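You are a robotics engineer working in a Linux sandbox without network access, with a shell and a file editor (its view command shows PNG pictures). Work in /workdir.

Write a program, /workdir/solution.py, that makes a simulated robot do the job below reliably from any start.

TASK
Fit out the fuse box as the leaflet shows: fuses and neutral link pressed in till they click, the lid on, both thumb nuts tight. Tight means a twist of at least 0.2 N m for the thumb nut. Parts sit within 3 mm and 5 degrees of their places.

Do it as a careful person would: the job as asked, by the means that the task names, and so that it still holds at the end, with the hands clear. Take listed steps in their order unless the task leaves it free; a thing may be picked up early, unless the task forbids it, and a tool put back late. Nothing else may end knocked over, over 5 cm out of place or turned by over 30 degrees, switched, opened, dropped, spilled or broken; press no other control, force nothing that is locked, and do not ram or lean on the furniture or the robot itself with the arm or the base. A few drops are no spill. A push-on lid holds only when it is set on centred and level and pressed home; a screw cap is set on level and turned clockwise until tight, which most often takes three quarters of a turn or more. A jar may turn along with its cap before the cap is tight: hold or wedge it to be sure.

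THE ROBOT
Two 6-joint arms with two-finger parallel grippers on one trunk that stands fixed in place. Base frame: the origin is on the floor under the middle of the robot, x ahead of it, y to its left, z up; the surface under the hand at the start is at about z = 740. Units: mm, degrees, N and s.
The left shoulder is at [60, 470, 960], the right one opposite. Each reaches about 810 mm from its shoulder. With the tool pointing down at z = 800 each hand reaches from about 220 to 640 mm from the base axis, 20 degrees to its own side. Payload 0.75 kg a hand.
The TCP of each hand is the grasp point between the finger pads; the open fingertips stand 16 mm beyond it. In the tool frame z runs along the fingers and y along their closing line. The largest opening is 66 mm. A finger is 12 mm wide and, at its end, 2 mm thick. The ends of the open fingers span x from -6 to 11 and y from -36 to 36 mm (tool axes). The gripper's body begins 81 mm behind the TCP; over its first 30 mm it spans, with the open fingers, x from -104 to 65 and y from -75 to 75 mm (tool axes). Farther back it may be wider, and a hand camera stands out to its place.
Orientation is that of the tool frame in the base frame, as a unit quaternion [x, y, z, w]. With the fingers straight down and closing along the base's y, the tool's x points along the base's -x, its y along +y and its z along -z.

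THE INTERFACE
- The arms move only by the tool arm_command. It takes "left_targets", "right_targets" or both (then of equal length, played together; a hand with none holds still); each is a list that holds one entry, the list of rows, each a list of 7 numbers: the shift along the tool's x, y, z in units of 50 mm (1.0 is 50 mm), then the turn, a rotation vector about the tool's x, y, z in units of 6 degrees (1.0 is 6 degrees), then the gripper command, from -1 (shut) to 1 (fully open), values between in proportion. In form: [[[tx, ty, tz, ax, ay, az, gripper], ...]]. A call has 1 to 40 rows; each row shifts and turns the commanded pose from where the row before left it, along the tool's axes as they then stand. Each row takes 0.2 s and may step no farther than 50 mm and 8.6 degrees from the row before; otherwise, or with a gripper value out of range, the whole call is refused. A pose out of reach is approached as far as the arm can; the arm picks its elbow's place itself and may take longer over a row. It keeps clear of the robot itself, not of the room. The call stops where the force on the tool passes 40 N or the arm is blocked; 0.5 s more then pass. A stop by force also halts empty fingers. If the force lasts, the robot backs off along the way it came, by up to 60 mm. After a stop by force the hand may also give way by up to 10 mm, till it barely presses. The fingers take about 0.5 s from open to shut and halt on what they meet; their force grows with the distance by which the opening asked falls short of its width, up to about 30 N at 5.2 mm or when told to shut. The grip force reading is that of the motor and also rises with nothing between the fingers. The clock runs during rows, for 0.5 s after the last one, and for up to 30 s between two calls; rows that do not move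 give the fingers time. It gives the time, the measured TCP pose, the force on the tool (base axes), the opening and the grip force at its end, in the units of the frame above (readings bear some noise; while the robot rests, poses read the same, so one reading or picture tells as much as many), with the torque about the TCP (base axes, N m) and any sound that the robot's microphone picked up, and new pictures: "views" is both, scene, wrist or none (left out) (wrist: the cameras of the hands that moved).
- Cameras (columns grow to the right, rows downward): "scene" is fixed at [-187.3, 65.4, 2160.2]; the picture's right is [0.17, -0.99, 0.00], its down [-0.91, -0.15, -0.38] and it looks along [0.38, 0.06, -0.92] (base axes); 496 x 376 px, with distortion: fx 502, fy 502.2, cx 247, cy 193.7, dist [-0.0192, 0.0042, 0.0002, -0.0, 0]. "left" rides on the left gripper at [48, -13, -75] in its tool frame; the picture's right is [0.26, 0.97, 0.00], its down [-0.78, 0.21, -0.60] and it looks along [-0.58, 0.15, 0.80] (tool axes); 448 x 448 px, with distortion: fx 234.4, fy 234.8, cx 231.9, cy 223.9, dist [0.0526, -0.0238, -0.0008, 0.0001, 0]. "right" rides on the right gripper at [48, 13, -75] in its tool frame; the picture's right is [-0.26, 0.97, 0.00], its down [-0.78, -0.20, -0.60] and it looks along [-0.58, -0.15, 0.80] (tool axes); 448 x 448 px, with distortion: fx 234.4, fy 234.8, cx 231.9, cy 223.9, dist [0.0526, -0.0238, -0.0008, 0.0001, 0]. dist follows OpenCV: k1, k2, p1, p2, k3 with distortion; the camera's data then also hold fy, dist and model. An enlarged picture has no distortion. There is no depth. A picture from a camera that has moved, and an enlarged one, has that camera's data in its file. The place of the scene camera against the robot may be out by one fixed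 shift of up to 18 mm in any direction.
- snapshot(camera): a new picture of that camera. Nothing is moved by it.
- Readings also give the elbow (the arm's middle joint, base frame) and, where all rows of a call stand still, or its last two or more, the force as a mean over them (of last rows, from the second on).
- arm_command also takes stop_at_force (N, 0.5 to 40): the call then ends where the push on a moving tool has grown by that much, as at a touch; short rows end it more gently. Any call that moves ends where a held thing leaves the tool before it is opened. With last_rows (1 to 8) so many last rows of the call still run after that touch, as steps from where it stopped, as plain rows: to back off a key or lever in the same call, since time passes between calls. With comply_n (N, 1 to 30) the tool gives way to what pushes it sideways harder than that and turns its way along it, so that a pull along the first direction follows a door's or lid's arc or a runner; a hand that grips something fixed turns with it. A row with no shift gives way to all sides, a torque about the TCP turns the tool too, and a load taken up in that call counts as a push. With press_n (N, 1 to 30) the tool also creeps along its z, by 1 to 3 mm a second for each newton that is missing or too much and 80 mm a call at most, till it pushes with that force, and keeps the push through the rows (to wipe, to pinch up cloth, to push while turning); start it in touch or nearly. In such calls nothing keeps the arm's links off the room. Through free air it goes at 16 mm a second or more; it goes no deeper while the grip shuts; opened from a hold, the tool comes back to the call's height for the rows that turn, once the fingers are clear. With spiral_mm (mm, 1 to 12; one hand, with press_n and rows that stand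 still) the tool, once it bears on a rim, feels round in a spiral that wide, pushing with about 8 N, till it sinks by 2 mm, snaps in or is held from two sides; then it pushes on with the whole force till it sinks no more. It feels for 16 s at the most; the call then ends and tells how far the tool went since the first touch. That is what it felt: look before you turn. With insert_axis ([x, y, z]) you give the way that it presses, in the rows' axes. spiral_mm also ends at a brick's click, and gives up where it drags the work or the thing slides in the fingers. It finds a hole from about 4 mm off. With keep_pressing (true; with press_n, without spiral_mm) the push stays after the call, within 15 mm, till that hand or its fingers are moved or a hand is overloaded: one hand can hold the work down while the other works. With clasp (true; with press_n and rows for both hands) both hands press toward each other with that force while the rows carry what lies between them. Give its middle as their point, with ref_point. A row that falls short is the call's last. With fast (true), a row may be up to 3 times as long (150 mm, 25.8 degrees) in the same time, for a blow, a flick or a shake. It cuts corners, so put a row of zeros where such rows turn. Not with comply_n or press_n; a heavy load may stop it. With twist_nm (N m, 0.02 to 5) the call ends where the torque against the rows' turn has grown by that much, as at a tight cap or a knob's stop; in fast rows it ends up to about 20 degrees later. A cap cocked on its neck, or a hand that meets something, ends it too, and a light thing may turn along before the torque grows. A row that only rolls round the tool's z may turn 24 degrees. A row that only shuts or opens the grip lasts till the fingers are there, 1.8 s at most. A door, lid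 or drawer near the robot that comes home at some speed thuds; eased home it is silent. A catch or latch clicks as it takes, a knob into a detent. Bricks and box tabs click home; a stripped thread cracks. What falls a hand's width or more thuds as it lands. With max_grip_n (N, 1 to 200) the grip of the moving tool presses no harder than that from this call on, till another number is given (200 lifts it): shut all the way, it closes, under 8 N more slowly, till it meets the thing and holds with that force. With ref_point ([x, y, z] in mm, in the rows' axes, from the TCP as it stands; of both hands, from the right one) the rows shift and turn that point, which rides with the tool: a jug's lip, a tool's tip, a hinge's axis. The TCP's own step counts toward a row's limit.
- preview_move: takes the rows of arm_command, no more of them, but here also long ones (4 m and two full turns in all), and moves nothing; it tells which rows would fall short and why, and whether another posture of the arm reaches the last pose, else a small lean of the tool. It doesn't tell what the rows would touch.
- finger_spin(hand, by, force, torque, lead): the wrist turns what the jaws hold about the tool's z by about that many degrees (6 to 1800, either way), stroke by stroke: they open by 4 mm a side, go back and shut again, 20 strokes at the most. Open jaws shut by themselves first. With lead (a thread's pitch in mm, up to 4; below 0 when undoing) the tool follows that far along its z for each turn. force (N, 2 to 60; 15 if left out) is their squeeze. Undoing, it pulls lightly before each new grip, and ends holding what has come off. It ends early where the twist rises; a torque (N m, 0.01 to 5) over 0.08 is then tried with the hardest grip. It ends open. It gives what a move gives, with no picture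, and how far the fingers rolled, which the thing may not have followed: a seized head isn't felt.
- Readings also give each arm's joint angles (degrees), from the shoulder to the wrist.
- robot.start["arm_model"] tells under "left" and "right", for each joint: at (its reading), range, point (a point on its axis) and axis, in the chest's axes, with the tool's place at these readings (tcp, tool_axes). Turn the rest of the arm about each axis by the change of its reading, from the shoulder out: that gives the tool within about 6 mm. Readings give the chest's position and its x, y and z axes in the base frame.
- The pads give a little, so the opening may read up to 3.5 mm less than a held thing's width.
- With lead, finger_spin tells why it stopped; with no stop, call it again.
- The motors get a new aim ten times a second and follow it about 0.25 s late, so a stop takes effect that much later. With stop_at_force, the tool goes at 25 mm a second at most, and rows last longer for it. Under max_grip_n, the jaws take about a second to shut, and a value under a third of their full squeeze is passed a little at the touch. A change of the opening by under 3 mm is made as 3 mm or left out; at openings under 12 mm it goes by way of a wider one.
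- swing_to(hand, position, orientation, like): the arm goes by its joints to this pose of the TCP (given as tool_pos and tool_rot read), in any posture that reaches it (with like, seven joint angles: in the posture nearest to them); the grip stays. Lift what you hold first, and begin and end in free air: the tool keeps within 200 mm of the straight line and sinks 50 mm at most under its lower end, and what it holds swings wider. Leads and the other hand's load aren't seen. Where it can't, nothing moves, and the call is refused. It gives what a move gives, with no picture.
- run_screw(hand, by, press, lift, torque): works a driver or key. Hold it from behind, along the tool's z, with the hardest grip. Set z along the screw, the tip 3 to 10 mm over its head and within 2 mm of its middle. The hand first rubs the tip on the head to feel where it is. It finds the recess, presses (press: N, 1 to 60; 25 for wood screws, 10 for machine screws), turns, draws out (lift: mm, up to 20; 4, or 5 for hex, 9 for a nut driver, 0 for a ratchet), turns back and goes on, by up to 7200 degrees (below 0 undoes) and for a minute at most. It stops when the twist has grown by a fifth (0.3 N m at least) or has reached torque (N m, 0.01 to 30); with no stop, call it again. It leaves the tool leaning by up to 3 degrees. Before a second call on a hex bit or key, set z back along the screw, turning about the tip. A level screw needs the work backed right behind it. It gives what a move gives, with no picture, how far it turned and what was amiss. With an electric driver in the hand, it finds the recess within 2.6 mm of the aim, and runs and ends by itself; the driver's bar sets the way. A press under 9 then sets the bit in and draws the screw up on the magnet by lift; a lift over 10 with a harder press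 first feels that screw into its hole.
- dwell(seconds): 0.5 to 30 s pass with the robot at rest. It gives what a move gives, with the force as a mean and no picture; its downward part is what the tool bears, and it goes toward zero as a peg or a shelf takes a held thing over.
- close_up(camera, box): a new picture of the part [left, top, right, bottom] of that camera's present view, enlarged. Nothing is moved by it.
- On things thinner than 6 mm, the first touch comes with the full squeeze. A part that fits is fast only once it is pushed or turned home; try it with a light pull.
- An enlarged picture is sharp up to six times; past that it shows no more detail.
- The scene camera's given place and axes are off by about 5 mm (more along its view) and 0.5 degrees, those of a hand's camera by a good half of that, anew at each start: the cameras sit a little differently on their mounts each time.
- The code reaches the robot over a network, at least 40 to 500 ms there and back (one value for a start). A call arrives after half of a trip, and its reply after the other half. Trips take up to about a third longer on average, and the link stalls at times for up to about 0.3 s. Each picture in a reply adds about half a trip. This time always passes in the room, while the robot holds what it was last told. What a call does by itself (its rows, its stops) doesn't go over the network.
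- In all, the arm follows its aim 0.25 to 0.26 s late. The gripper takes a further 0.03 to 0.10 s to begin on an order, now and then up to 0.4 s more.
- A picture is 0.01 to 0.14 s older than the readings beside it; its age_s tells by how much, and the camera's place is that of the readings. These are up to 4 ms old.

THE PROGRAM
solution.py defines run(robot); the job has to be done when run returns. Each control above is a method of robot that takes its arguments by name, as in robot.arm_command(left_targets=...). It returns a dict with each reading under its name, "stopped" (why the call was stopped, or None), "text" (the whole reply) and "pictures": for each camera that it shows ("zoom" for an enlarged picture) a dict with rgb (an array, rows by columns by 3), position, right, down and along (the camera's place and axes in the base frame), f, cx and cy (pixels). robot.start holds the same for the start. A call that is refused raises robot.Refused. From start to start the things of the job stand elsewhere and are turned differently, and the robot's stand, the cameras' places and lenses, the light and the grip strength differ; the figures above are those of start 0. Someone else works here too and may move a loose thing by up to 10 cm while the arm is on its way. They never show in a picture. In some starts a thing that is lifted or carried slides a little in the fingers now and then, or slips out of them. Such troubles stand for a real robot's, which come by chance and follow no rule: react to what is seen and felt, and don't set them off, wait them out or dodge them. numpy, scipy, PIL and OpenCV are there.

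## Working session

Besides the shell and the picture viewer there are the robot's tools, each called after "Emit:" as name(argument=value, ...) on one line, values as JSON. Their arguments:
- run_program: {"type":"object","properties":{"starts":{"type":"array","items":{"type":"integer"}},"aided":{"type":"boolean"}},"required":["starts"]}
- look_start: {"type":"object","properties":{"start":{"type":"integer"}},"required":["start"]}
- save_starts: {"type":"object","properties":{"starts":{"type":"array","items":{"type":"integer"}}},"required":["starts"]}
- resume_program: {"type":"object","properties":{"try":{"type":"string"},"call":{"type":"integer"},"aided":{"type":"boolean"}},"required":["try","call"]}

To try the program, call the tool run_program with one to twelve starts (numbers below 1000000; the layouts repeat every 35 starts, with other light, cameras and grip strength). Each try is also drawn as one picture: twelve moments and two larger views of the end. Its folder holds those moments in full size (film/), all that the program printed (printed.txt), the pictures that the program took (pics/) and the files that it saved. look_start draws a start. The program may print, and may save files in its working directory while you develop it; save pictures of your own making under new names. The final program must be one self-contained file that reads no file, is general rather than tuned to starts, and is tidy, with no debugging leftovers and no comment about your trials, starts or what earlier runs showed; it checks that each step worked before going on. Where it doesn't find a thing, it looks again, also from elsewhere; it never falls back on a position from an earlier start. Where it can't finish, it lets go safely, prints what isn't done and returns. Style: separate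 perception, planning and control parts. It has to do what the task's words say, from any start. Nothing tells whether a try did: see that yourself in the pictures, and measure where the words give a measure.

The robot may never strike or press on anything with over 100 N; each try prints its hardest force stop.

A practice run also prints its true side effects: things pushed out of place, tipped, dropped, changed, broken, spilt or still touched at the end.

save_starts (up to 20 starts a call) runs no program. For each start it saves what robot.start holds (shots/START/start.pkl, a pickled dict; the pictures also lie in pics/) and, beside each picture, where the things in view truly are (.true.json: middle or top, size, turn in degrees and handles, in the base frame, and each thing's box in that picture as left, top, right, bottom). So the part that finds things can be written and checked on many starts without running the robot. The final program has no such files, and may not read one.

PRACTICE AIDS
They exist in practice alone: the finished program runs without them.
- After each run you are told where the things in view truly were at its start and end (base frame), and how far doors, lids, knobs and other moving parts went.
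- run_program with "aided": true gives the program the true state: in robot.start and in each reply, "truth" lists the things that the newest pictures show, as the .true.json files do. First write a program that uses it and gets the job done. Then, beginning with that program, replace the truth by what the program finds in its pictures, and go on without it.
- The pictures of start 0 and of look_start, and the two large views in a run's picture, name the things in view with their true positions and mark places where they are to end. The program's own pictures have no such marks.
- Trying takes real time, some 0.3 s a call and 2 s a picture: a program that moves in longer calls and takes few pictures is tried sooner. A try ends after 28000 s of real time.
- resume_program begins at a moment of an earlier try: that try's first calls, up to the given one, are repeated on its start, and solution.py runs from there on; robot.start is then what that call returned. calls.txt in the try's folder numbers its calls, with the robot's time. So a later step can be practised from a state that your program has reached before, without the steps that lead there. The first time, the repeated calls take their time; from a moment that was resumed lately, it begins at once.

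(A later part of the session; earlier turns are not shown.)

```bash
cd /workdir; ls; wc -l src/*.py; cat dev/cfg.json; ls runs | tail -20
```

```text
dev
pics
runs
shots
solution.py
src
start0
tmp
   169 src/10_geometry.py
   131 src/20_shapes.py
   179 src/25_kinds.py
   259 src/30_vision.py
   143 src/35_plan_view.py
    79 src/40_kinematics.py
   256 src/50_world.py
   325 src/55_planner.py
   125 src/60_drive.py
   122 src/65_hand.py
   549 src/70_job.py
  2337 total
{}
022_start5
022_start7
022_start8
022_start9
023_start0
023_start1
023_start10
023_start18
024_start0
024_start1
024_start10
024_start12
024_start14
024_start15
024_start16
024_start17
024_start18
024_start19
024_start2
024_start41
```

```bash
cd /workdir; cat src/25_kinds.py src/50_world.py
```

```text
# =====================================================================================
# The kinds of things: how they lie, how they are found and held, and where they belong.
# =====================================================================================

TIP = np.array([3.5, 0.0, 16.0])


class Grip:
    """The tool's pose in a thing's frame and the width between the fingers. Only a grip that fits may
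    be used to put the thing into the box."""

    def __init__(self, T, width, cost, fits):
        self.pose, self.width, self.cost, self.fits = T, width, cost, fits
        self.to_take, self.to_leave = min(width + 14, 66), min(max(width + 7, 14), 66)


def pinch(axis, width, tips, leans, way_in=-EZ, cost=0.0, fits=True, tip=TIP):
    """Grips that close along an axis with the fingertips at given points, leaning about that axis."""
    grips = []
    for point, lean, sign in itertools.product(tips, leans, SIGNS):
        z = rot(lean * axis) @ way_in
        R = np.c_[np.cross(sign * axis, z), sign * axis, z]
        grips.append(Grip(pose(point - R @ tip, R), width, cost, fits))
    return grips


class Kind:
    """mark is a patch to look for: its colour's name, its middle, its radius and how far off it may seem.
    rests are turns that leave the thing lying on a table, each with the headings to be told apart; in those
    of falls it lies only after a fall. twins are the headings at which it is the same again; after a flip
    it only looks much the same. Its weight is in N."""

    def __init__(self, name, shape, mark, rests, grips=(), twins=(0, 180), falls=(), flips=(), weight=0.0):
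        self.name, self.shape, self.grips, self.flips, self.weight = name, shape, grips, flips, weight
        self.colour, self.mark, self.mark_radius, self.slack = mark
        self.twins = [turn(z=a) for a in twins]
        self.hull = Solid(shape.points, GREY).skin(shape.radius / 6)
        self.rests, self.falls = ([(self.grounded(T), headings) for T, headings in lies] for lies in (rests, falls))

    def lies(self, fallen):
        return self.rests + self.falls * fallen

    def grounded(self, T):
        """The pose raised or lowered till the thing just touches the plane z = 0."""
        return shift(z=-apply(T, self.shape.points)[:, 2].min()) @ T

    def settled(self, T):
        """The pose on the table that a thing falls into from T."""
        ups = [(rest @ twin)[2, :3] for rest, _ in self.lies(True) for twin in self.twins]
        up = T[:3, :3] @ max(ups, key=lambda up: up @ T[2, :3])
        return shift(z=TABLE_Z) @ self.grounded(nudge(T, np.r_[0, 0, 0, unit(np.cross(up, EZ)) * angle(up, EZ)]))


UPRIGHT, ON_SIDE, ON_END, UPSIDE_DOWN = turn(), turn(x=90), turn(y=90), turn(x=180)
HALF_ROUND, ALL_ROUND, FACING = range(0, 180, 12), range(0, 360, 12), range(-30, 31, 5)
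LEANS = (-50, -40, -30, -20, -10, 0, 10, 20, 30, 40, 50)


def sideways(width, height, ahead, up):
    """Grips from foot to top on a thing that lies on its side. At the farthest lean the fingertips go
    ahead of its middle and up from it by so much."""
    return [grip for s in SIGNS for lean in (*LEANS, -45, 45) for grip in
            pinch(EZ, width, [(-s * ahead * lean / 50, -s * up * abs(lean) / 50, height)], [lean], s * EY, 1.0, False)]


def endways(width, y, z, leans, cost):
    """Grips on the two ends of a thing, beside its blades. At a lean of 90 they come straight at its side."""
    return [grip for s in SIGNS for grip in pinch(-s * EX, width, [(0, s * y, z)], leans, cost=cost, fits=False)]


def grommet_kind(name, half):
    return Kind(name, grommet_shape(half), ("black", (0, 0, 13), 12, 12), [(UPRIGHT, HALF_ROUND)],
                pinch(EY, 17.9, [(0, 0, 13)], LEANS) + pinch(EY, 17.9, [(0, 0, 18)], (*LEANS, -35, 35), cost=1.5)
                + pinch(EY, 17.9, [(-7, 0, 17), (7, 0, 17)], (-42, -36, 36, 42), cost=4.0)
                + pinch(EX, 2 * half, [(0, 0, 12)], LEANS[1::2], cost=3.0, fits=False)
                + pinch(EX, 2 * half, [(0, 0, 13)], (-90, -50, -45, 45, 50, 90), cost=3.0, fits=False)
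                + sideways(25.5, 12.75, 0, 0), falls=[(ON_SIDE, HALF_ROUND), (ON_END, HALF_ROUND)])


def cover_kind(name, colour):
    return Kind(name + " cover", cover_shape(colour), (name, (0, 0, 12), 35, 24), [(UPRIGHT, range(0, 180, 5))],
                pinch(EX, 43.4, [(0, 0, 12)], LEANS) + pinch(EY, 11.4, [(0, 0, 12)], LEANS)
                + pinch(EY, 11.4, [(-14, 0, 12), (14, 0, 12)], LEANS, cost=2.0)
                + pinch(EX, 43.4, [(0, 0, 15)], (-104, -70, -63, 63, 70, 104), cost=2.0, fits=False),
                falls=[(turn(x=104.4), range(0, 360, 5))])


BOX = Kind("fuse box", box_shape(), ("brown", (0, 0, 30), 55, 40), [(UPRIGHT, FACING)])
LEAFLET = Kind("leaflet", leaflet_shape(), ("pale", (40, 0, 80), 70, 130), [(UPRIGHT, FACING)])
RACK = Kind("rack", rack_shape(), ("brown", (0, 0, 25), 35, 25), [(UPRIGHT, FACING)])
WIDE_GROMMET, NARROW_GROMMET = grommet_kind("wide grommet", 27), grommet_kind("narrow grommet", 19)
FUSE = Kind("fuse", fuse_shape(), ("pale", (0, 0, 20), 16, 12),
            [(UPRIGHT, HALF_ROUND), (ON_SIDE, ALL_ROUND), (UPSIDE_DOWN, ())],
            pinch(EY, 28.2, [(0, 0, 23)], LEANS) + pinch(EY, 28.2, [(0, 0, 28)], LEANS, cost=1.0) + sideways(39.6, 20, 7, 5)
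            + endways(55.8, 5.5, 28.5, (40, 45, 50), 0.0) + endways(55.8, 8, 24, [70], 3.0)
            + endways(55.8, 8, 13, [110], 3.0) + endways(55.8, 7, 8, (120, 130, 140), 3.0),
            flips=[shift(z=40) @ UPSIDE_DOWN])
LINK = Kind("neutral link", link_shape(), ("blue", (0, 0, 22), 16, 9), [(UPRIGHT, HALF_ROUND), (ON_SIDE, ALL_ROUND)],
            pinch(EY, 13.6, [(0, 0, 31)], LEANS) + pinch(EX, 43.6, [(0, 0, 35)], (*LEANS, -45, 45), cost=0.5)
            + sideways(47.4, 24, -8, 0) + endways(43.6, 0, 36, (60, 75, 90), 1.0)
            + endways(54.4, 6, 6.5, (120, 130, 140), 4.0) + pinch(EY, 21.6, [(0, 0, 14)], (160, 180, 200), fits=False),
            falls=[(UPSIDE_DOWN, HALF_ROUND)])
PARTITION = Kind("partition", partition_shape(), ("brown", (0, 0, 33), 25, 12),
                 [(UPRIGHT, HALF_ROUND)], pinch(EY, 3, [(0, 0, 53)], LEANS)
                 + pinch(EY, 3, [(-15, 0, 53), (15, 0, 53)], LEANS, cost=1.0)
                 + pinch(EY, 3, [(-28, 0, 51), (28, 0, 51)], (*LEANS, -60, 60), cost=2.0, fits=False),
                 falls=[(ON_SIDE, HALF_ROUND)])
GREEN_COVER, YELLOW_COVER = cover_kind("green", GREEN), cover_kind("yellow", YELLOW)
LID = Kind("lid", lid_shape(), ("yellow", (-51, 0, LID_HEIGHT), 8, 4), [(UPRIGHT, range(0, 360, 5))],
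           pinch(EX, 15, [(0, 0, 61)], LEANS[1:-1]), twins=[0], weight=3.0)
NUT_WIDTH = 27.0
NUT = Kind("thumb nut", nut_shape(), ("red", (0, 0, 14), 9, 4), [(UPRIGHT, [0])],
           [grip for axis in (rot(a * EZ) @ EY for a in range(0, 180, 30))
            for grip in pinch(axis, NUT_WIDTH, [(0, 0, 5)], [0], tip=TIP * EZ)
            + pinch(axis, NUT_WIDTH, [(0, 0, 10)], (-45, -30, -15, 15, 30, 45), cost=1.0, fits=False)
            + pinch(axis, NUT_WIDTH, [(0, 0, 12)], (-135, 135, 180), cost=1.0, fits=False)]
           + pinch(EX, NUT_WIDTH, [(0, 0, 12)], (-105, -90, -75, -60, 60, 75, 90, 105), cost=1.0, fits=False)
           + sideways(20, 10, 0, 0), range(0, 360, 30),
           [(turn(x=57), range(0, 360, 20)), (ON_SIDE, range(0, 360, 20)), (UPSIDE_DOWN, [0])])


class Seat:
    """A place in the box for one thing. entry is how high above it the thing first has to fit. half is half
    the length of what goes in, where that fits closely from end to end."""

    LEAD_COSTS = {-8.0: 0.0, 8.0: 0.0, -5.0: 6.0, 5.0: 6.0}

    def __init__(self, name, kind, T, entry, presses=(12, 24, 31), half=0.0, clicks=False):
        self.name, self.kind, self.pose, self.entry, self.presses = name, kind, T, entry, presses
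        self.half, self.clicks = half, clicks

    def receives(self, T, aim):
        """Whether a thing at a pose from the seat's is inside the mouth with both ends, as it was aimed to be."""
        reach = self.half or min(self.kind.shape.high[0], 48)
        ends = np.array([(-reach, 0, 0), (reach, 0, 0)])
        offsets = apply(T, ends) - ends
        return np.abs(offsets[:, :2]).max() < 3.2 and offsets[:, 2].max() < max(aim[2, 3] + 4, self.entry - 9)

    @staticmethod
    def holds(T, share=1.0):
        """Whether a thing at a pose from the seat's is within a share of the tolerance. It can't be too low."""
        miss = between(np.eye(4), T)
        miss[2] = max(miss[2], 0)
        return np.linalg.norm(miss[:3]) < 3 * share and np.linalg.norm(miss[3:]) < 5 * share

    def way_in(self, lead, sway):
        """Poses, from the seat's, that lead the thing into the mouth. A close fit goes in by the corner at one
        end, which is then drawn up against its side of the mouth; lead is that end and how far it dips.
        A loose fit sways on its way down."""
        end, dip = np.sign(lead), abs(lead)
        if not self.half:
            phases, heights = np.linspace(0, 4 * np.pi, 17), np.linspace(5, -9, 17)
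            return [shift(end * sway * np.sin(phase), 0.5 * sway * np.sin(phase / 2), self.entry + height)
                    for phase, height in zip(phases, heights)][::1 if sway else 4]
        slant, beyond = np.degrees(np.arcsin(dip / 2 / self.half)), 2 + 0.5 * sway
        keys = ((0, -3, 5, 1), (4, -3, 1.5 - dip, 1), (8, beyond, 1 - dip, 1), (10, beyond, 1 - dip, 1),
                (14, beyond, -3 - dip, 0.5), (18, 0, -15, 0))
        rows, *columns = np.transpose(keys)
        return [shift(end * (self.half + x), 0, self.entry + z) @ turn(y=end * slant * share) @ shift(-end * self.half)
                for x, z, share in np.transpose([np.interp(np.arange(19), rows, column) for column in columns])]


ACROSS, FIRMLY = turn(z=90), (26, 32, 37, 42)
LID_SEAT = Seat("lid", LID, shift(z=WALL_TOP), 12.5)
STEPS = (
    [Seat("far left grommet", NARROW_GROMMET, shift(93.05, 30, 10) @ ACROSS, 26, FIRMLY, half=14),
     Seat("far right grommet", NARROW_GROMMET, shift(93.05, -34, 10) @ ACROSS, 26, FIRMLY, half=14),
     Seat("near grommet", WIDE_GROMMET, shift(-93.05, 0, 10) @ ACROSS, 26, FIRMLY, half=22)],
    [*(Seat(f"fuse L{k + 1}", FUSE, shift(0, y, 15.2), 27.5, FIRMLY, clicks=True) for k, y in enumerate(WAYS[:3])),
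     Seat("neutral link", LINK, shift(0, WAYS[3], 15.2), 27.5, FIRMLY, clicks=True)],
    [Seat(f"partition {k + 1}", PARTITION, shift(0, y, 6), 22, half=44) for k, y in enumerate(sorted(GUIDES))],
    [Seat("green cover", GREEN_COVER, shift(58, 0, 29.9) @ ACROSS, 13.2),
     Seat("yellow cover", YELLOW_COVER, shift(-58, 0, 29.9) @ ACROSS, 13.2)],
    [LID_SEAT],
    [Seat(name + " thumb nut", NUT, shift(x, y, WALL_TOP + LID_HEIGHT), STUD_TOP - WALL_TOP - LID_HEIGHT)
     for name, (x, y) in zip(("far", "near"), POSTS)],
)


# =====================================================================================
# Perception, third layer: one Kalman filter over the poses of tools, cameras and things.
# =====================================================================================

class Belief:
    """The joint covariance of the nudges by which all frames may be wrong."""

    def __init__(self):
        self.covariance = np.zeros((0, 0))
        self.frames = []

    def admit(self, frame, covariance):
        first = len(self.covariance)
        self.covariance = block_diag(self.covariance, covariance)
        self.frames.append(frame)
        return slice(first, len(self.covariance))

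    def rewrite(self, rows, slopes, noise):
        """Replaces some of the errors by a linear function of all of them, plus fresh noise."""
        cross = slopes @ self.covariance
        self.covariance[rows], self.covariance[:, rows] = cross, cross.T
        self.covariance[rows, rows] = cross @ slopes.T + noise

    def learn(self, slopes, information, pull):
        """Takes in a measurement, in information form, of the nudge that slopes describes."""
        cross = self.covariance @ slopes.T
        gain = cross @ np.linalg.inv(np.eye(6) + information @ slopes @ cross)
        narrowed = self.covariance - gain @ information @ cross.T
        self.covariance = (narrowed + narrowed.T) / 2
        for frame in self.frames:
            frame.correct(gain[frame.rows] @ pull)


class Frame:
    """A pose on a parent frame; without a parent it is given in the base frame."""

    def __init__(self, belief, local, covariance, parent=None):
        self.belief, self.local, self.parent = belief, local, parent
        self.rows = belief.admit(self, covariance)

    @property
    def pose(self):
        return self.local if self.parent is None else self.parent.pose @ self.local

    def slopes(self):
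        """The nudge of the pose, in base axes, for each error in the belief."""
        J = np.zeros((6, len(self.belief.covariance)))
        if self.parent is None:
            J[:, self.rows] = np.eye(6)
            return J
        R = self.parent.pose[:3, :3]
        J[:, self.rows] = reframe(R)
        return J + lever(R @ self.local[:3, 3]) @ self.parent.slopes()

    def seen_from(self, other):
        """The pose in another frame, and its slopes."""
        if other is None:
            return self.pose, self.slopes()
        A, B = other.pose, self.pose
        return inv(A) @ B, reframe(A[:3, :3].T) @ (self.slopes() - lever(B[:3, 3] - A[:3, 3]) @ other.slopes())

    def correct(self, change):
        self.local = nudge(self.local, change)

    def ride(self, parent):
        """Changes the parent and keeps the pose."""
        self.local, slopes = self.seen_from(parent)
        self.parent = parent
        self.belief.rewrite(self.rows, slopes, 0)

    def put(self, parent, local, covariance):
        """Forgets what was known and starts afresh."""
        self.parent, self.local = parent, local
        self.belief.rewrite(self.rows, np.zeros((6, len(self.belief.covariance))), covariance)

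    def doubt(self, covariance):
        self.belief.covariance[self.rows, self.rows] += covariance


class Tool(Frame):
    """Where a hand truly is: the motors' readings with an offset for each joint, and a small remainder
    that changes from place to place."""

    REMAINDER = spread(1.0, 0.25)

    def __init__(self, belief, kinematics, posture):
        self.kinematics, self.posture, self.known_at = kinematics, posture, kinematics.forward(posture)
        self.offsets, self.remainder = np.zeros(6), np.zeros(6)
        super().__init__(belief, None, block_diag(spread(0.6, 0.9, 1.2, 1.5, 2.5, 1.5), self.REMAINDER))

    @property
    def pose(self):
        return nudge(self.kinematics.forward(self.posture + self.offsets), self.remainder)

    def slopes(self):
        J = np.zeros((6, len(self.belief.covariance)))
        J[:, self.rows] = np.c_[self.kinematics.jacobian(self.posture + self.offsets), np.eye(6)]
        return J

    def correct(self, change):
        self.offsets, self.remainder = self.offsets + change[:6], self.remainder + change[6:]

    def doubt(self, covariance):
        super().doubt(block_diag(np.zeros((6, 6)), covariance))

    def read(self, posture):
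        """Takes a new reading; the farther the hand has gone, the less is known of the remainder."""
        self.posture, T = posture, self.kinematics.forward(posture)
        distance = np.linalg.norm(between(self.known_at, T) * (1, 1, 1, 3, 3, 3))
        if distance > 10:
            kept = np.exp(-(distance / 130) ** 2)
            rows = slice(self.rows.start + 6, self.rows.stop)
            self.belief.rewrite(rows, kept * np.eye(len(self.belief.covariance))[rows], (1 - kept ** 2) * self.REMAINDER)
            self.remainder, self.known_at = kept * self.remainder, T

    def reading_for(self, T):
        """The posture that the motors have to read for the hand to be truly at T."""
        return self.kinematics.inverse(nudge(T, -self.remainder)) - self.offsets


class Thing(Frame):
    def __init__(self, belief, kind):
        super().__init__(belief, np.eye(4), np.zeros((6, 6)))
        self.kind, self.shape = kind, kind.shape
        self.known, self.fallen, self.seat, self.failed_grips = False, False, None, []

    def rest(self):
        """Takes in that the thing lies on the table."""
        information = np.diag(np.square([0, 0, 1 / 0.3, 1 / 0.15, 1 / 0.15, 0]))
        self.belief.learn(self.slopes(), information, information @ between(self.pose, self.kind.settled(self.pose)))
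        self.local = self.kind.settled(self.local)


SEARCH_ORDER = ([LEAFLET], [RACK], [BOX], [GREEN_COVER], [YELLOW_COVER], [LID], [LINK], [NUT] * 2, [FUSE] * 3,
                [WIDE_GROMMET, NARROW_GROMMET, NARROW_GROMMET])
SEEN, SURE, FEW_POINTS, SURPRISE = 0.4, 0.6, 25, 20.0


class World:
    def __init__(self):
        self.belief = Belief()
        self.groups = [[Thing(self.belief, kind) for kind in kinds] for kinds in SEARCH_ORDER]
        self.things = sum(self.groups, []) + [Thing(self.belief, PARTITION) for _ in RACK_SLOTS]
        self.box, self.rack = self.all(BOX)[0], self.all(RACK)[0]
        self.overhead = Frame(self.belief, np.eye(4), np.zeros((6, 6)))
        self.table = None

    def all(self, kind):
        return [thing for thing in self.things if thing.kind is kind]

    def bodies(self, but=()):
        return [(thing.shape, thing.pose) for thing in self.things if thing.known and thing not in but]

    def match(self, view, camera, frame, shape, others, leeway=np.zeros((6, 6))):
        """Looks for a frame's shape in a picture. leeway is a covariance by which it may have moved."""
        guess, slopes = frame.seen_from(camera)
        own = slopes[:, frame.rows][:, :6]
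        covariance = 2.5 * slopes @ self.belief.covariance @ slopes.T + own @ leeway @ own.T + spread(0.7, 0.5)
        into = inv(camera.pose)
        return search(view, shape, guess, covariance, [(other, into @ T) for other, T in others])

    def accept(self, view, camera, frame, shape, fit, allow=None):
        """Lets the filter learn from a fit, which can be no truer than the shape that was fitted. If the fit
        is a surprise, allow is called first, to widen the doubt that can explain it."""
        middle = apply(fit.pose, shape.centre)
        distance, ray = np.linalg.norm(middle), unit(middle)
        flaw = 0.25 / shape.radius
        floor = spread(0.15 + 0.4 * distance / view.f, flaw / RAD)
        floor[:3, :3] += np.outer(ray, ray) * (flaw * distance) ** 2
        arm = lever(fit.pose[:3, 3] - middle)
        soften = np.linalg.inv(np.eye(6) + fit.information @ arm @ floor @ arm.T)
        guess, slopes = frame.seen_from(camera)
        information = soften @ fit.information
        pull = information @ between(guess, fit.pose) + soften @ fit.pull
        expected = information + information @ slopes @ self.belief.covariance @ slopes.T @ information
        if allow and pull @ np.linalg.solve(expected + 1e-6 * np.eye(6), pull) > SURPRISE:
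            allow()
        self.belief.learn(slopes, information, pull)

    def locate(self, view, camera, thing, hands=(), leeway=None):
        """The best fit of a thing in a picture. With a leeway it is also sought where it may have shifted to."""
        others = self.bodies(but=[thing]) + list(hands)
        fit = self.match(view, camera, thing, thing.shape, others)
        if leeway is not None and fit.count >= FEW_POINTS and fit.support < SURE:
            moved = self.match(view, camera, thing, thing.shape, others, leeway)
            if moved.count >= FEW_POINTS and moved.merit > fit.merit + 0.06:
                return moved
        return fit

    def update(self, view, camera, thing, fit, leeway=None):
        """Learns from a fit of a thing. A surprise is put down to the leeway, or for the box to the arm."""
        def allow():
            if thing is not self.box:
                thing.doubt(spread(2, 2) if leeway is None else leeway)
            elif camera.parent:
                camera.parent.doubt(spread(2, 0.5))

        self.accept(view, camera, thing, thing.shape, fit, allow)

    def observe(self, view, camera, thing, hands=(), leeway=None):
        """Updates a thing from a picture. True if it was seen, False if it is missing, None if it is out of
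        sight. Without a leeway the thing is only a landmark, and is passed over unless it is clearly seen."""
        fit = self.locate(view, camera, thing, hands, leeway)
        if fit.count < FEW_POINTS:
            return None
        least = 0.75 * SEEN if thing is self.box else 1.3 * SEEN if leeway is None else SEEN
        if fit.support >= least:
            self.update(view, camera, thing, fit, leeway)
        return fit.support >= least

    def recognise(self, view, camera, thing, hands, fit):
        """Tells whether a loose thing lies otherwise than a fit says: the other way up, or, if the fit is
        doubtful or the thing has fallen, anyhow and anywhere in the picture."""
        others, into, kind = self.bodies(but=[thing]), inv(camera.pose), thing.kind
        rivals = [(kind.settled(camera.pose @ fit.pose @ flip), 0.02) for flip in kind.flips]
        if fit.support < SURE or thing.fallen:
            rivals += [(T, 0.08) for T in Finder(top_view([view])).find([kind], others, thing.fallen) if T is not None]
        best, most = None, 0.0
        for T, lead in rivals:
            rival = refine(view, thing.shape, into @ T, into @ T, spread(2, 2),
                           [(shape, into @ place) for shape, place in others + list(hands)])
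            if rival.count >= FEW_POINTS and rival.support > max(SEEN, fit.support + lead, most):
                best, most = rival.pose, rival.support
        if best is not None:
            self.spot(thing, camera, best)
        return best is not None

    def discover(self, top, camera, hands, least=FAIR_MATCH):
        """Looks for the things that aren't known in a top view that was made from a camera's pictures."""
        finder = Finder(top)
        for group in self.groups:
            missing = [thing for thing in group if not thing.known]
            if missing:
                poses = finder.find([thing.kind for thing in missing], self.bodies() + hands,
                                    any(thing.fallen for thing in missing), least)
                for thing, T in zip(missing, poses):
                    if T is not None:
                        self.spot(thing, camera, inv(camera.pose) @ T)
        return finder

    def spot(self, thing, camera, local):
        """Takes in a thing that was found on the table, at a pose in the camera's frame."""
        ray = unit(local[:3, 3])
        covariance = spread(1.5, 3.0)
        covariance[:3, :3] += np.outer(ray, ray) * 200.0 ** 2
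        thing.put(camera, local, covariance)
        thing.ride(None)
        thing.rest()
        thing.known = True
        if thing is self.rack:
            for partition, y in zip(self.all(PARTITION), RACK_SLOTS):
                if not partition.known and partition.parent is None:
                    partition.put(thing, shift(0, y, 6), spread(1.5, 0.7, 0.3, 3, 0.3, 0.7))
                    partition.known = True
```

```bash
cd /workdir; cat src/55_planner.py
```

```text
# =====================================================================================
# Planning: which hand takes a thing by which grip, where it puts it, and by what path.
# =====================================================================================

SIDES = ("left", "right")
DOWN = np.diag([-1.0, 1.0, -1.0])
MARGINS = np.array([1, 3, 6, 10, 16])
FINGER_COSTS, BODY_COSTS = np.array([np.inf, 5, 1.5, 0.3, 0, 0]), np.array([np.inf, np.inf, 12, 3, 1, 0])
MOVE_COST = 8.0


class Gripper:
    """The room that a gripper takes, in the tool's frame."""

    SECTIONS = ((16, -3, 10, 0, 2), (-25, -16, 18, 3, 18.5), (-43, -25, 29, 5, 25), (-75, -25, 27, 6, 26))
    BRACKET = ((-25, -83), (-40, -83), (-104, -92), (-116, -113), (-74, -135), (14, -131), (14, -98))
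    BODY = [block(21, 75, (-99, -74), FINGER), block((20, 64), 26, (-96, -68), FINGER),
            Solid([(x, y, z) for x, z in BRACKET for y in (-26, 26)], FINGER), block(38, 38, (-245, -130), FINGER)]

    def __init__(self):
        finger = self.fingers(0)
        self.finger = np.vstack([finger[0].skin(5), finger[1].skin(10), finger[2].skin(14)])
        body = np.vstack([solid.skin(16 if solid.points[:, 2].min() < -140 else 10) for solid in self.BODY])
        self.body = body[np.min([solid.distance(body) for solid in self.BODY], axis=0) > -1]

    def fingers(self, gap):
        return [Solid([(x, s * (gap / 2 + y), z) for z, x0, x1, y0, y1 in pair for x in (x0, x1) for y in (y0, y1)], FINGER)
                for s in (1, -1) for pair in zip(self.SECTIONS, self.SECTIONS[1:])]

    def finger_points(self, gap):
        one = self.finger + (0, gap / 2, 0)
        return np.vstack([one, one * (1, -1, 1)])

    def points(self, gap):
        return np.vstack([self.finger_points(gap), self.body])

    def solids(self, gap):
        return self.fingers(gap) + self.BODY


GRIPPER = Gripper()


class Terrain:
    """The heights over the table of (solids, pose) pairs, widened by each of the margins, and such pairs
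    aloft, which may also be passed beneath."""

    CORNER, SIZE = np.array([-200.0, -1000.0]), np.array([1200, 2000])

    def __init__(self, bodies, aloft=()):
        self.heights, self.aloft = np.zeros(self.SIZE, np.int16), aloft
        for solids, T in bodies:
            for solid in solids:
                self.draw(solid, shift(*-self.CORNER, -TABLE_Z) @ T)
        layers = [self.heights]
        for more in np.diff(MARGINS, prepend=0):
            layers.append(cv2.dilate(layers[-1], disc(more)) + np.int16(more))
        self.layers = np.stack(layers[1:], axis=-1).reshape(-1, len(MARGINS))

    def draw(self, solid, T):
        corners = apply(T, solid.points)
        cells = np.clip(corners[:, :2].round().astype(np.int32), 0, self.SIZE - 1).astype(np.int32)
        low, high = cells.min(axis=0), cells.max(axis=0) + 1
        mask = cv2.fillConvexPoly(np.zeros(high - low, np.uint8), cv2.convexHull((cells - low)[:, ::-1].copy()), 1)
        x, y = np.ogrid[low[0]:high[0], low[1]:high[1]]
        top = np.full(mask.shape, corners[:, 2].max())
        for a, b, c, d in solid.planes @ inv(T):
            if c > 0.3:
                top = np.minimum(top, -(a * x + b * y + d) / c)
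        window = self.heights[low[0]:high[0], low[1]:high[1]]
        window[:] = np.maximum(window, np.round(top) * mask)

    def level(self, poses, points):
        """For each pose, how many of the margins all of its points keep."""
        poses = np.reshape(poses, (-1, 4, 4))
        mapped = (shift(*-self.CORNER, -TABLE_Z) @ poses).astype(np.float32)
        columns, levels = np.c_[points, np.ones(len(points))].T.astype(np.float32), np.zeros(len(poses), int)
        for first in range(0, len(poses), 500):
            x, y, z = (mapped[first:first + 500, k] @ columns for k in range(3))
            cells = (np.clip(x + 0.5, 0, self.SIZE[0] - 1).astype(np.int32) * self.SIZE[1]
                     + np.clip(y + 0.5, 0, self.SIZE[1] - 1).astype(np.int32))
            levels[first:first + 500] = (self.layers[cells] <= z[..., None]).all(axis=1).sum(axis=1)
        for (solids, T), k in itertools.product(self.aloft, np.flatnonzero(levels)):
            local = apply(inv(T) @ poses[k], points)
            levels[k] = min(levels[k], np.sum(min(solid.distance(local).min() for solid in solids) > 2 * MARGINS))
        return levels

    def room(self, outline):
        """How far each cell is from the table's outline and from anything that stands on it."""
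        table = cv2.fillConvexPoly(np.zeros(self.SIZE, np.uint8), (outline - self.CORNER)[:, ::-1].astype(np.int32), 1)
        return cv2.distanceTransform(table * (self.heights == 0), cv2.DIST_L2, 5)


def strain(q):
    """The cost of postures: it grows toward the ends of the joints' ranges and is infinite close to them."""
    values = np.stack([q[..., 1], -q[..., 1], -q[..., 2], q[..., 2], np.abs(q[..., 3]), -q[..., 4], q[..., 4],
                       np.abs(q[..., 5])], axis=-1)
    easy, hard, limit = np.array([(50, 64, 66.5), (70, 95, 95), (-62, -33, -30), (150, 168, 168), (70, 150, 150),
                                  (-32, -14, -12), (105, 120, 120), (125, 163, 163)]).T
    share = np.maximum((values - easy) / (hard - easy), 0)
    return np.where(np.all(values <= limit, axis=-1), 4 * np.square(share).sum(axis=-1), np.inf)


class Move:
    """A hand carries a thing by a grip to a target pose: its seat, a place on the table, or one in the air,
    where the other hand takes it over by the grip onward."""

    def __init__(self, cost, side, grip, target, final=False, onward=None):
        self.cost, self.side, self.grip, self.target, self.final, self.onward = cost, side, grip, target, final, onward


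class Planner:
    def __init__(self, world, arms):
        self.world, self.arms = world, arms
        self.stands = [([block((-200, 118), 142, (-220, -115), FINGER), lathe(0, 0, ((-115, 100), (60, 100)), FINGER)],
                        pose(arm.shoulder)) for arm in arms.values()]
        self.stands.append(([block((-200, 118), 470, (-220, -115), FINGER)], pose(sum(arm.shoulder for arm in arms.values()) / 2)))

    def terrain(self, but=(), more=(), aloft=()):
        return Terrain([(shape.solids, T) for shape, T in self.world.bodies(but)] + self.stands + list(more), aloft)

    def tool_costs(self, side, tools, gaps, terrain, rise=40.0):
        """The cost of standing at tool poses, and of rising from them, with the fingers open by gaps."""
        arm = self.arms[side]
        costs = strain(arm.inverse(tools))
        costs[~np.isfinite(arm.inverse(shift(z=rise) @ tools)[:, 2])] = np.inf
        alive = np.isfinite(costs)
        costs[alive] += BODY_COSTS[terrain.level(tools[alive], GRIPPER.body)]
        for gap in np.unique(gaps):
            alive = np.isfinite(costs) & (gaps == gap)
            costs[alive] += FINGER_COSTS[terrain.level(tools[alive], GRIPPER.finger_points(gap))]
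        return costs

    def hold_costs(self, side, poses, grips, terrain, fitting=False):
        """The cost of holding a thing at each pose (rows) by each grip (columns)."""
        tools = np.asarray(poses)[:, None] @ np.array([grip.pose for grip in grips])
        lean = np.degrees(np.arccos(np.clip(-tools[..., 2, 2], -1, 1)))
        own = np.array([grip.cost if grip.fits or not fitting else np.inf for grip in grips])
        costs = np.where((np.abs(tools[..., 2, 1]) < 0.2) & (lean < 63), own + (1 + fitting) * (lean / 33) ** 2, np.inf)
        gaps = np.array([grip.to_leave if fitting else grip.to_take for grip in grips])
        alive = np.isfinite(costs)
        costs[alive] += self.tool_costs(side, tools[alive], np.broadcast_to(gaps, alive.shape)[alive], terrain)
        return costs

    def fit_costs(self, side, seat, goals, grips, terrain):
        """Like hold_costs, for leading a thing into a seat by the best of its ways in."""
        costs = self.hold_costs(side, goals, grips, terrain, True)
        if not seat.half:
            return costs
        slanted = [self.hold_costs(side, np.array(goals) @ seat.way_in(lead, 0)[4], grips, terrain, True) + cost
                   for lead, cost in seat.LEAD_COSTS.items()]
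        return (costs + np.min(slanted, axis=0)) / 2

    def approaches(self, side, thing, grips, terrain):
        """The cost of picking a thing up by each grip, and the tool's pose for it in the thing's frame.
        If need be, a small thing on the table is approached askew."""
        middle = apply(thing.pose, thing.shape.centre)
        skews = np.array((0, -14, 14) if thing.parent is None and thing.shape.radius < 60 else (0,))
        poses = np.array([shift(*middle) @ turn(z=skew) @ shift(*-middle) @ thing.pose for skew in skews])
        costs = self.hold_costs(side, poses, grips, terrain) + 0.8 * np.abs(skews)[:, None]
        costs += [5 * sum(np.allclose(grip.pose[:3, 2:], other.pose[:3, 2:], atol=0.1) for other in thing.failed_grips)
                  for grip in grips]
        return costs.min(axis=0), inv(thing.pose) @ poses[costs.argmin(axis=0)] @ np.array([grip.pose for grip in grips])

    def spare_places(self, kind, rests, terrain, count=24):
        """Poses on free parts of the table, as near as may be to where both hands reach, and their costs."""
        spots = np.array(list(itertools.product(range(220, 620, 10), range(-400, 640, 10))))
        room = terrain.room(self.world.table)
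        lies = [turn(z=yaw) @ pose(-apply(rest, kind.shape.centre) * (1, 1, 0)) @ rest
                for rest, headings in rests if headings for yaw in range(0, 360, 30)]
        spare = []
        for lie in lies:
            cells = (spots - terrain.CORNER)[:, None] + 5 * np.unique(np.round(apply(lie, kind.hull)[:, :2] / 5), axis=0)
            spare.append(room[tuple(cells.astype(int).transpose(2, 0, 1))].min(axis=1))
        costs = np.where(np.array(spare) > 15, 35 / np.maximum(spare, 1), np.inf)
        order = costs.min(axis=0) + np.abs(spots[:, 1]) / 100 + np.abs(spots[:, 0] - 300) / 150
        poses, pose_costs = [], []
        for _ in range(count):
            best = np.argmin(order)
            if np.isfinite(order[best]):
                order[np.linalg.norm(spots - spots[best], axis=1) < 42] = np.inf
                for k in np.flatnonzero(np.isfinite(costs[:, best])):
                    poses.append(shift(*spots[best], TABLE_Z) @ lies[k])
                    pose_costs.append(costs[k, best])
        return np.reshape(poses, (-1, 4, 4)), np.array(pose_costs)

    def resting_place(self, side, thing, grip):
        """A pose on the table at which a held thing can be left, or None."""
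        terrain = self.terrain([thing])
        places, costs = self.spare_places(thing.kind, thing.kind.lies(thing.fallen), terrain)
        costs = costs + self.hold_costs(side, places, [grip], terrain)[:, 0] + 10 * (places[:, 2, 2] < 0.99)
        return places[costs.argmin()] if np.isfinite(costs).any() else None

    def next_move(self, thing, seat, terrain, held=None, later=None):
        """The first move of the cheapest way to bring a thing to its seat, or None. held is the (side, grip)
        by which it is held already; later is the terrain at the time of the last move, if that differs."""
        grips = thing.kind.grips
        goals = [self.world.box.pose @ seat.pose @ twin for twin in thing.kind.twins]

        def taking(ground):
            if held:
                return {side: np.array([0 if (side, grip) == held else np.inf for grip in grips]) for side in SIDES}
            return {side: self.approaches(side, thing, grips, ground)[0] for side in SIDES}

        later = later or terrain
        fits = {side: self.fit_costs(side, seat, goals, grips, later) for side in SIDES}
        moves = self.cheapest(taking(later), fits, grips, goals, final=True)
        if not (moves and moves[0].cost < 2 * MOVE_COST):
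            moves += (self.handover if thing.kind is PARTITION else self.relay)(thing, taking(terrain), fits, later)
        return min(moves, key=lambda move: move.cost, default=None)

    @staticmethod
    def cheapest(takes, leaves, grips, targets, final=False):
        """The best move of each hand that has one, the cheapest first."""
        moves = []
        for side in SIDES:
            total = takes[side] + leaves[side] + MOVE_COST
            if total.size and np.isfinite(total.min()):
                target, grip = np.unravel_index(total.argmin(), total.shape)
                moves.append(Move(total.min(), side, grips[grip], targets[target], final))
        return sorted(moves, key=lambda move: move.cost)

    def relay(self, thing, takes, fits, terrain):
        """Moves to a place on the table from which the seat is reached in a few more. A thing that has fallen
        may also be left nearly upright, to right itself."""
        kind = thing.kind
        places, place_costs = self.spare_places(kind, kind.lies(thing.fallen), terrain)
        if not len(places):
            return []
        holds = {side: self.hold_costs(side, places, kind.grips, terrain) for side in SIDES}
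        targets, ends, sets = places, np.arange(len(places)), holds
        if thing.fallen:
            upright = np.flatnonzero(places[:, 2, 2] > 0.99)
            tipped = [kind.grounded(turn(x=tip)) for tip in (-20, 20)]
            tipped = np.concatenate([places[upright] @ T for T in tipped])
            targets, ends = np.concatenate([places, tipped]), np.r_[ends, upright, upright]
            sets = {side: np.vstack([holds[side], self.hold_costs(side, tipped, kind.grips, terrain) + 4]) for side in SIDES}
        onward = {side: fits[side].min(axis=0) for side in SIDES}
        for _ in range(3):
            to_go = place_costs + MOVE_COST + np.min([(holds[side] + onward[side]).min(axis=1) for side in SIDES], axis=0)
            leaves = {side: sets[side] + to_go[ends, None] for side in SIDES}
            onward = {side: np.minimum(onward[side], leaves[side].min(axis=0)) for side in SIDES}
        return self.cheapest(takes, leaves, kind.grips, targets)

    def handover(self, thing, takes, fits, terrain):
        """Moves to a place in the air, where the other hand takes the thing over."""
        kind = thing.kind
        places = np.array([shift(x, y, TABLE_Z + 150) @ turn(z=yaw) @ turn(y=pitch) for x in (260, 330) for y in (-50, 0, 50)
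                           for yaw in range(0, 360, 30) for pitch in (-20, -10, 0, 10, 20)])
        holds = {side: self.hold_costs(side, places, kind.grips, terrain) for side in SIDES}
        ways = np.array([grip.pose[:3, 2] for grip in kind.grips])
        moves = []
        for giver, taker in (SIDES, SIDES[::-1]):
            ends = takes[giver][:, None] + fits[taker].min(axis=0) + np.where(ways @ ways.T < 0.35, 0, np.inf)
            pairs = np.argwhere(np.isfinite(ends))
            between_ends = holds[giver][:, pairs[:, 0]] + holds[taker][:, pairs[:, 1]]
            totals = ends[tuple(pairs.T)] + between_ends.min(axis=0) + 2 * MOVE_COST
            for k in np.argsort(totals)[:np.isfinite(totals).sum()]:
                first, second = (kind.grips[index] for index in pairs[k])
                if self.hands_apart(first, second):
                    moves.append(Move(totals[k], giver, first, places[between_ends[:, k].argmin()], onward=second))
                    break
        return moves

    @staticmethod
    def hands_apart(first, second):
        for one, other in ((first, second), (second, first)):
            T = inv(other.pose) @ one.pose
            body, fingers = apply(T, GRIPPER.body), apply(T, GRIPPER.finger_points(one.to_take))
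            if any(solid.distance(body).min() < 18 for solid in GRIPPER.BODY):
                return False
            if any(solid.distance(fingers).min() < 9 for solid in GRIPPER.solids(other.to_take)):
                return False
        return True

    def viewpoints(self, side, mount, point, distance, terrain, way=-EZ):
        """Tool poses from which the hand's camera, looking about a given way, has a point above the fingers in
        its picture; the best first."""
        away = unit((point - self.arms[side].shoulder) * (1, 1, 0))
        sight = unit(mount[:3, 2] + 0.8 * EZ)
        tools, costs = [], []
        for outward, yaw, raised in itertools.product((0, 20, 40, 60), range(0, 360, 30), (0, 15, 30)):
            R = rot(outward * np.cross(away, EZ)) @ rot(yaw * EZ) @ DOWN @ rot(raised * EY)
            tools.append(pose(point - R @ (mount[:3, 3] + distance * sight), R))
            costs.append((angle(R @ sight, way) / 20) ** 2 + (angle(R[:, 2], way) / 40) ** 2)
        tools = np.array(tools)
        costs = np.array(costs) + self.tool_costs(side, tools, np.full(len(tools), 66), terrain, 0)
        costs[terrain.level(tools, GRIPPER.points(66)) < len(MARGINS)] = np.inf
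        return tools[np.argsort(costs)[:np.isfinite(costs).sum()]]

    def raised(self, side, q, rise):
        """The posture with the tool higher by rise, and drawn toward the shoulder if need be."""
        arm = self.arms[side]
        T = arm.forward(q)
        inward = unit((arm.shoulder - T[:3, 3]) * (1, 1, 0))
        for pull in range(0, 200, 10) if rise > 0 else ():
            higher = arm.inverse(pose(pull * inward + rise * EZ) @ T)
            if higher[2] > min(q[2], 35) and higher[4] > 8 and np.abs(higher - q)[[3, 5]].max() < 70:
                return np.clip(higher, arm.range[:, 0] + 5, arm.range[:, 1] - 5)
        return q

    def path(self, side, first, last, points, terrain):
        """Postures, a row apart, that lead points on the tool clear of the terrain."""
        arm = self.arms[side]
        lowest = [apply(arm.forward(q), points)[:, 2].min() - TABLE_Z for q in (first, last)]
        needed = terrain.level(arm.forward(np.array([first, last])), points).min()
        best = (-1, None)
        far = np.linalg.norm((arm.forward(first) - arm.forward(last))[:2, 3]) > 60
        for height in (0, 60, 100, 130, 170, 220, 300)[2 * int(far):]:
            corners = [first, self.raised(side, first, height - lowest[0]), self.raised(side, last, height - lowest[1]), last]
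            fine = np.vstack([np.linspace(a, b, 2 + int(4 * np.abs(b - a).max())) for a, b in zip(corners, corners[1:])])
            tools = arm.forward(fine)
            turns = Rotation.from_matrix(tools[:, :3, :3])
            rows = np.cumsum(np.r_[0, np.maximum(np.linalg.norm(np.diff(tools[:, :3, 3], axis=0), axis=1) / 36,
                                                 (turns[1:] * turns[:-1].inv()).magnitude() / RAD / 6.8)])
            level = terrain.level(tools[np.unique(np.searchsorted(rows, np.arange(0, rows[-1], 0.3)))], points).min(initial=needed)
            if level > best[0]:
                steps = np.r_[0.35, 0.7, np.ones(max(int(np.ceil(rows[-1])) - 2, 0)), 0.65, 0.3]
                marks = np.cumsum(steps) / steps.sum() * rows[-1]
                best = (level, np.array([np.interp(marks, rows, joint) for joint in fine.T]).T)
            if level >= needed:
                break
        return best[1]
```

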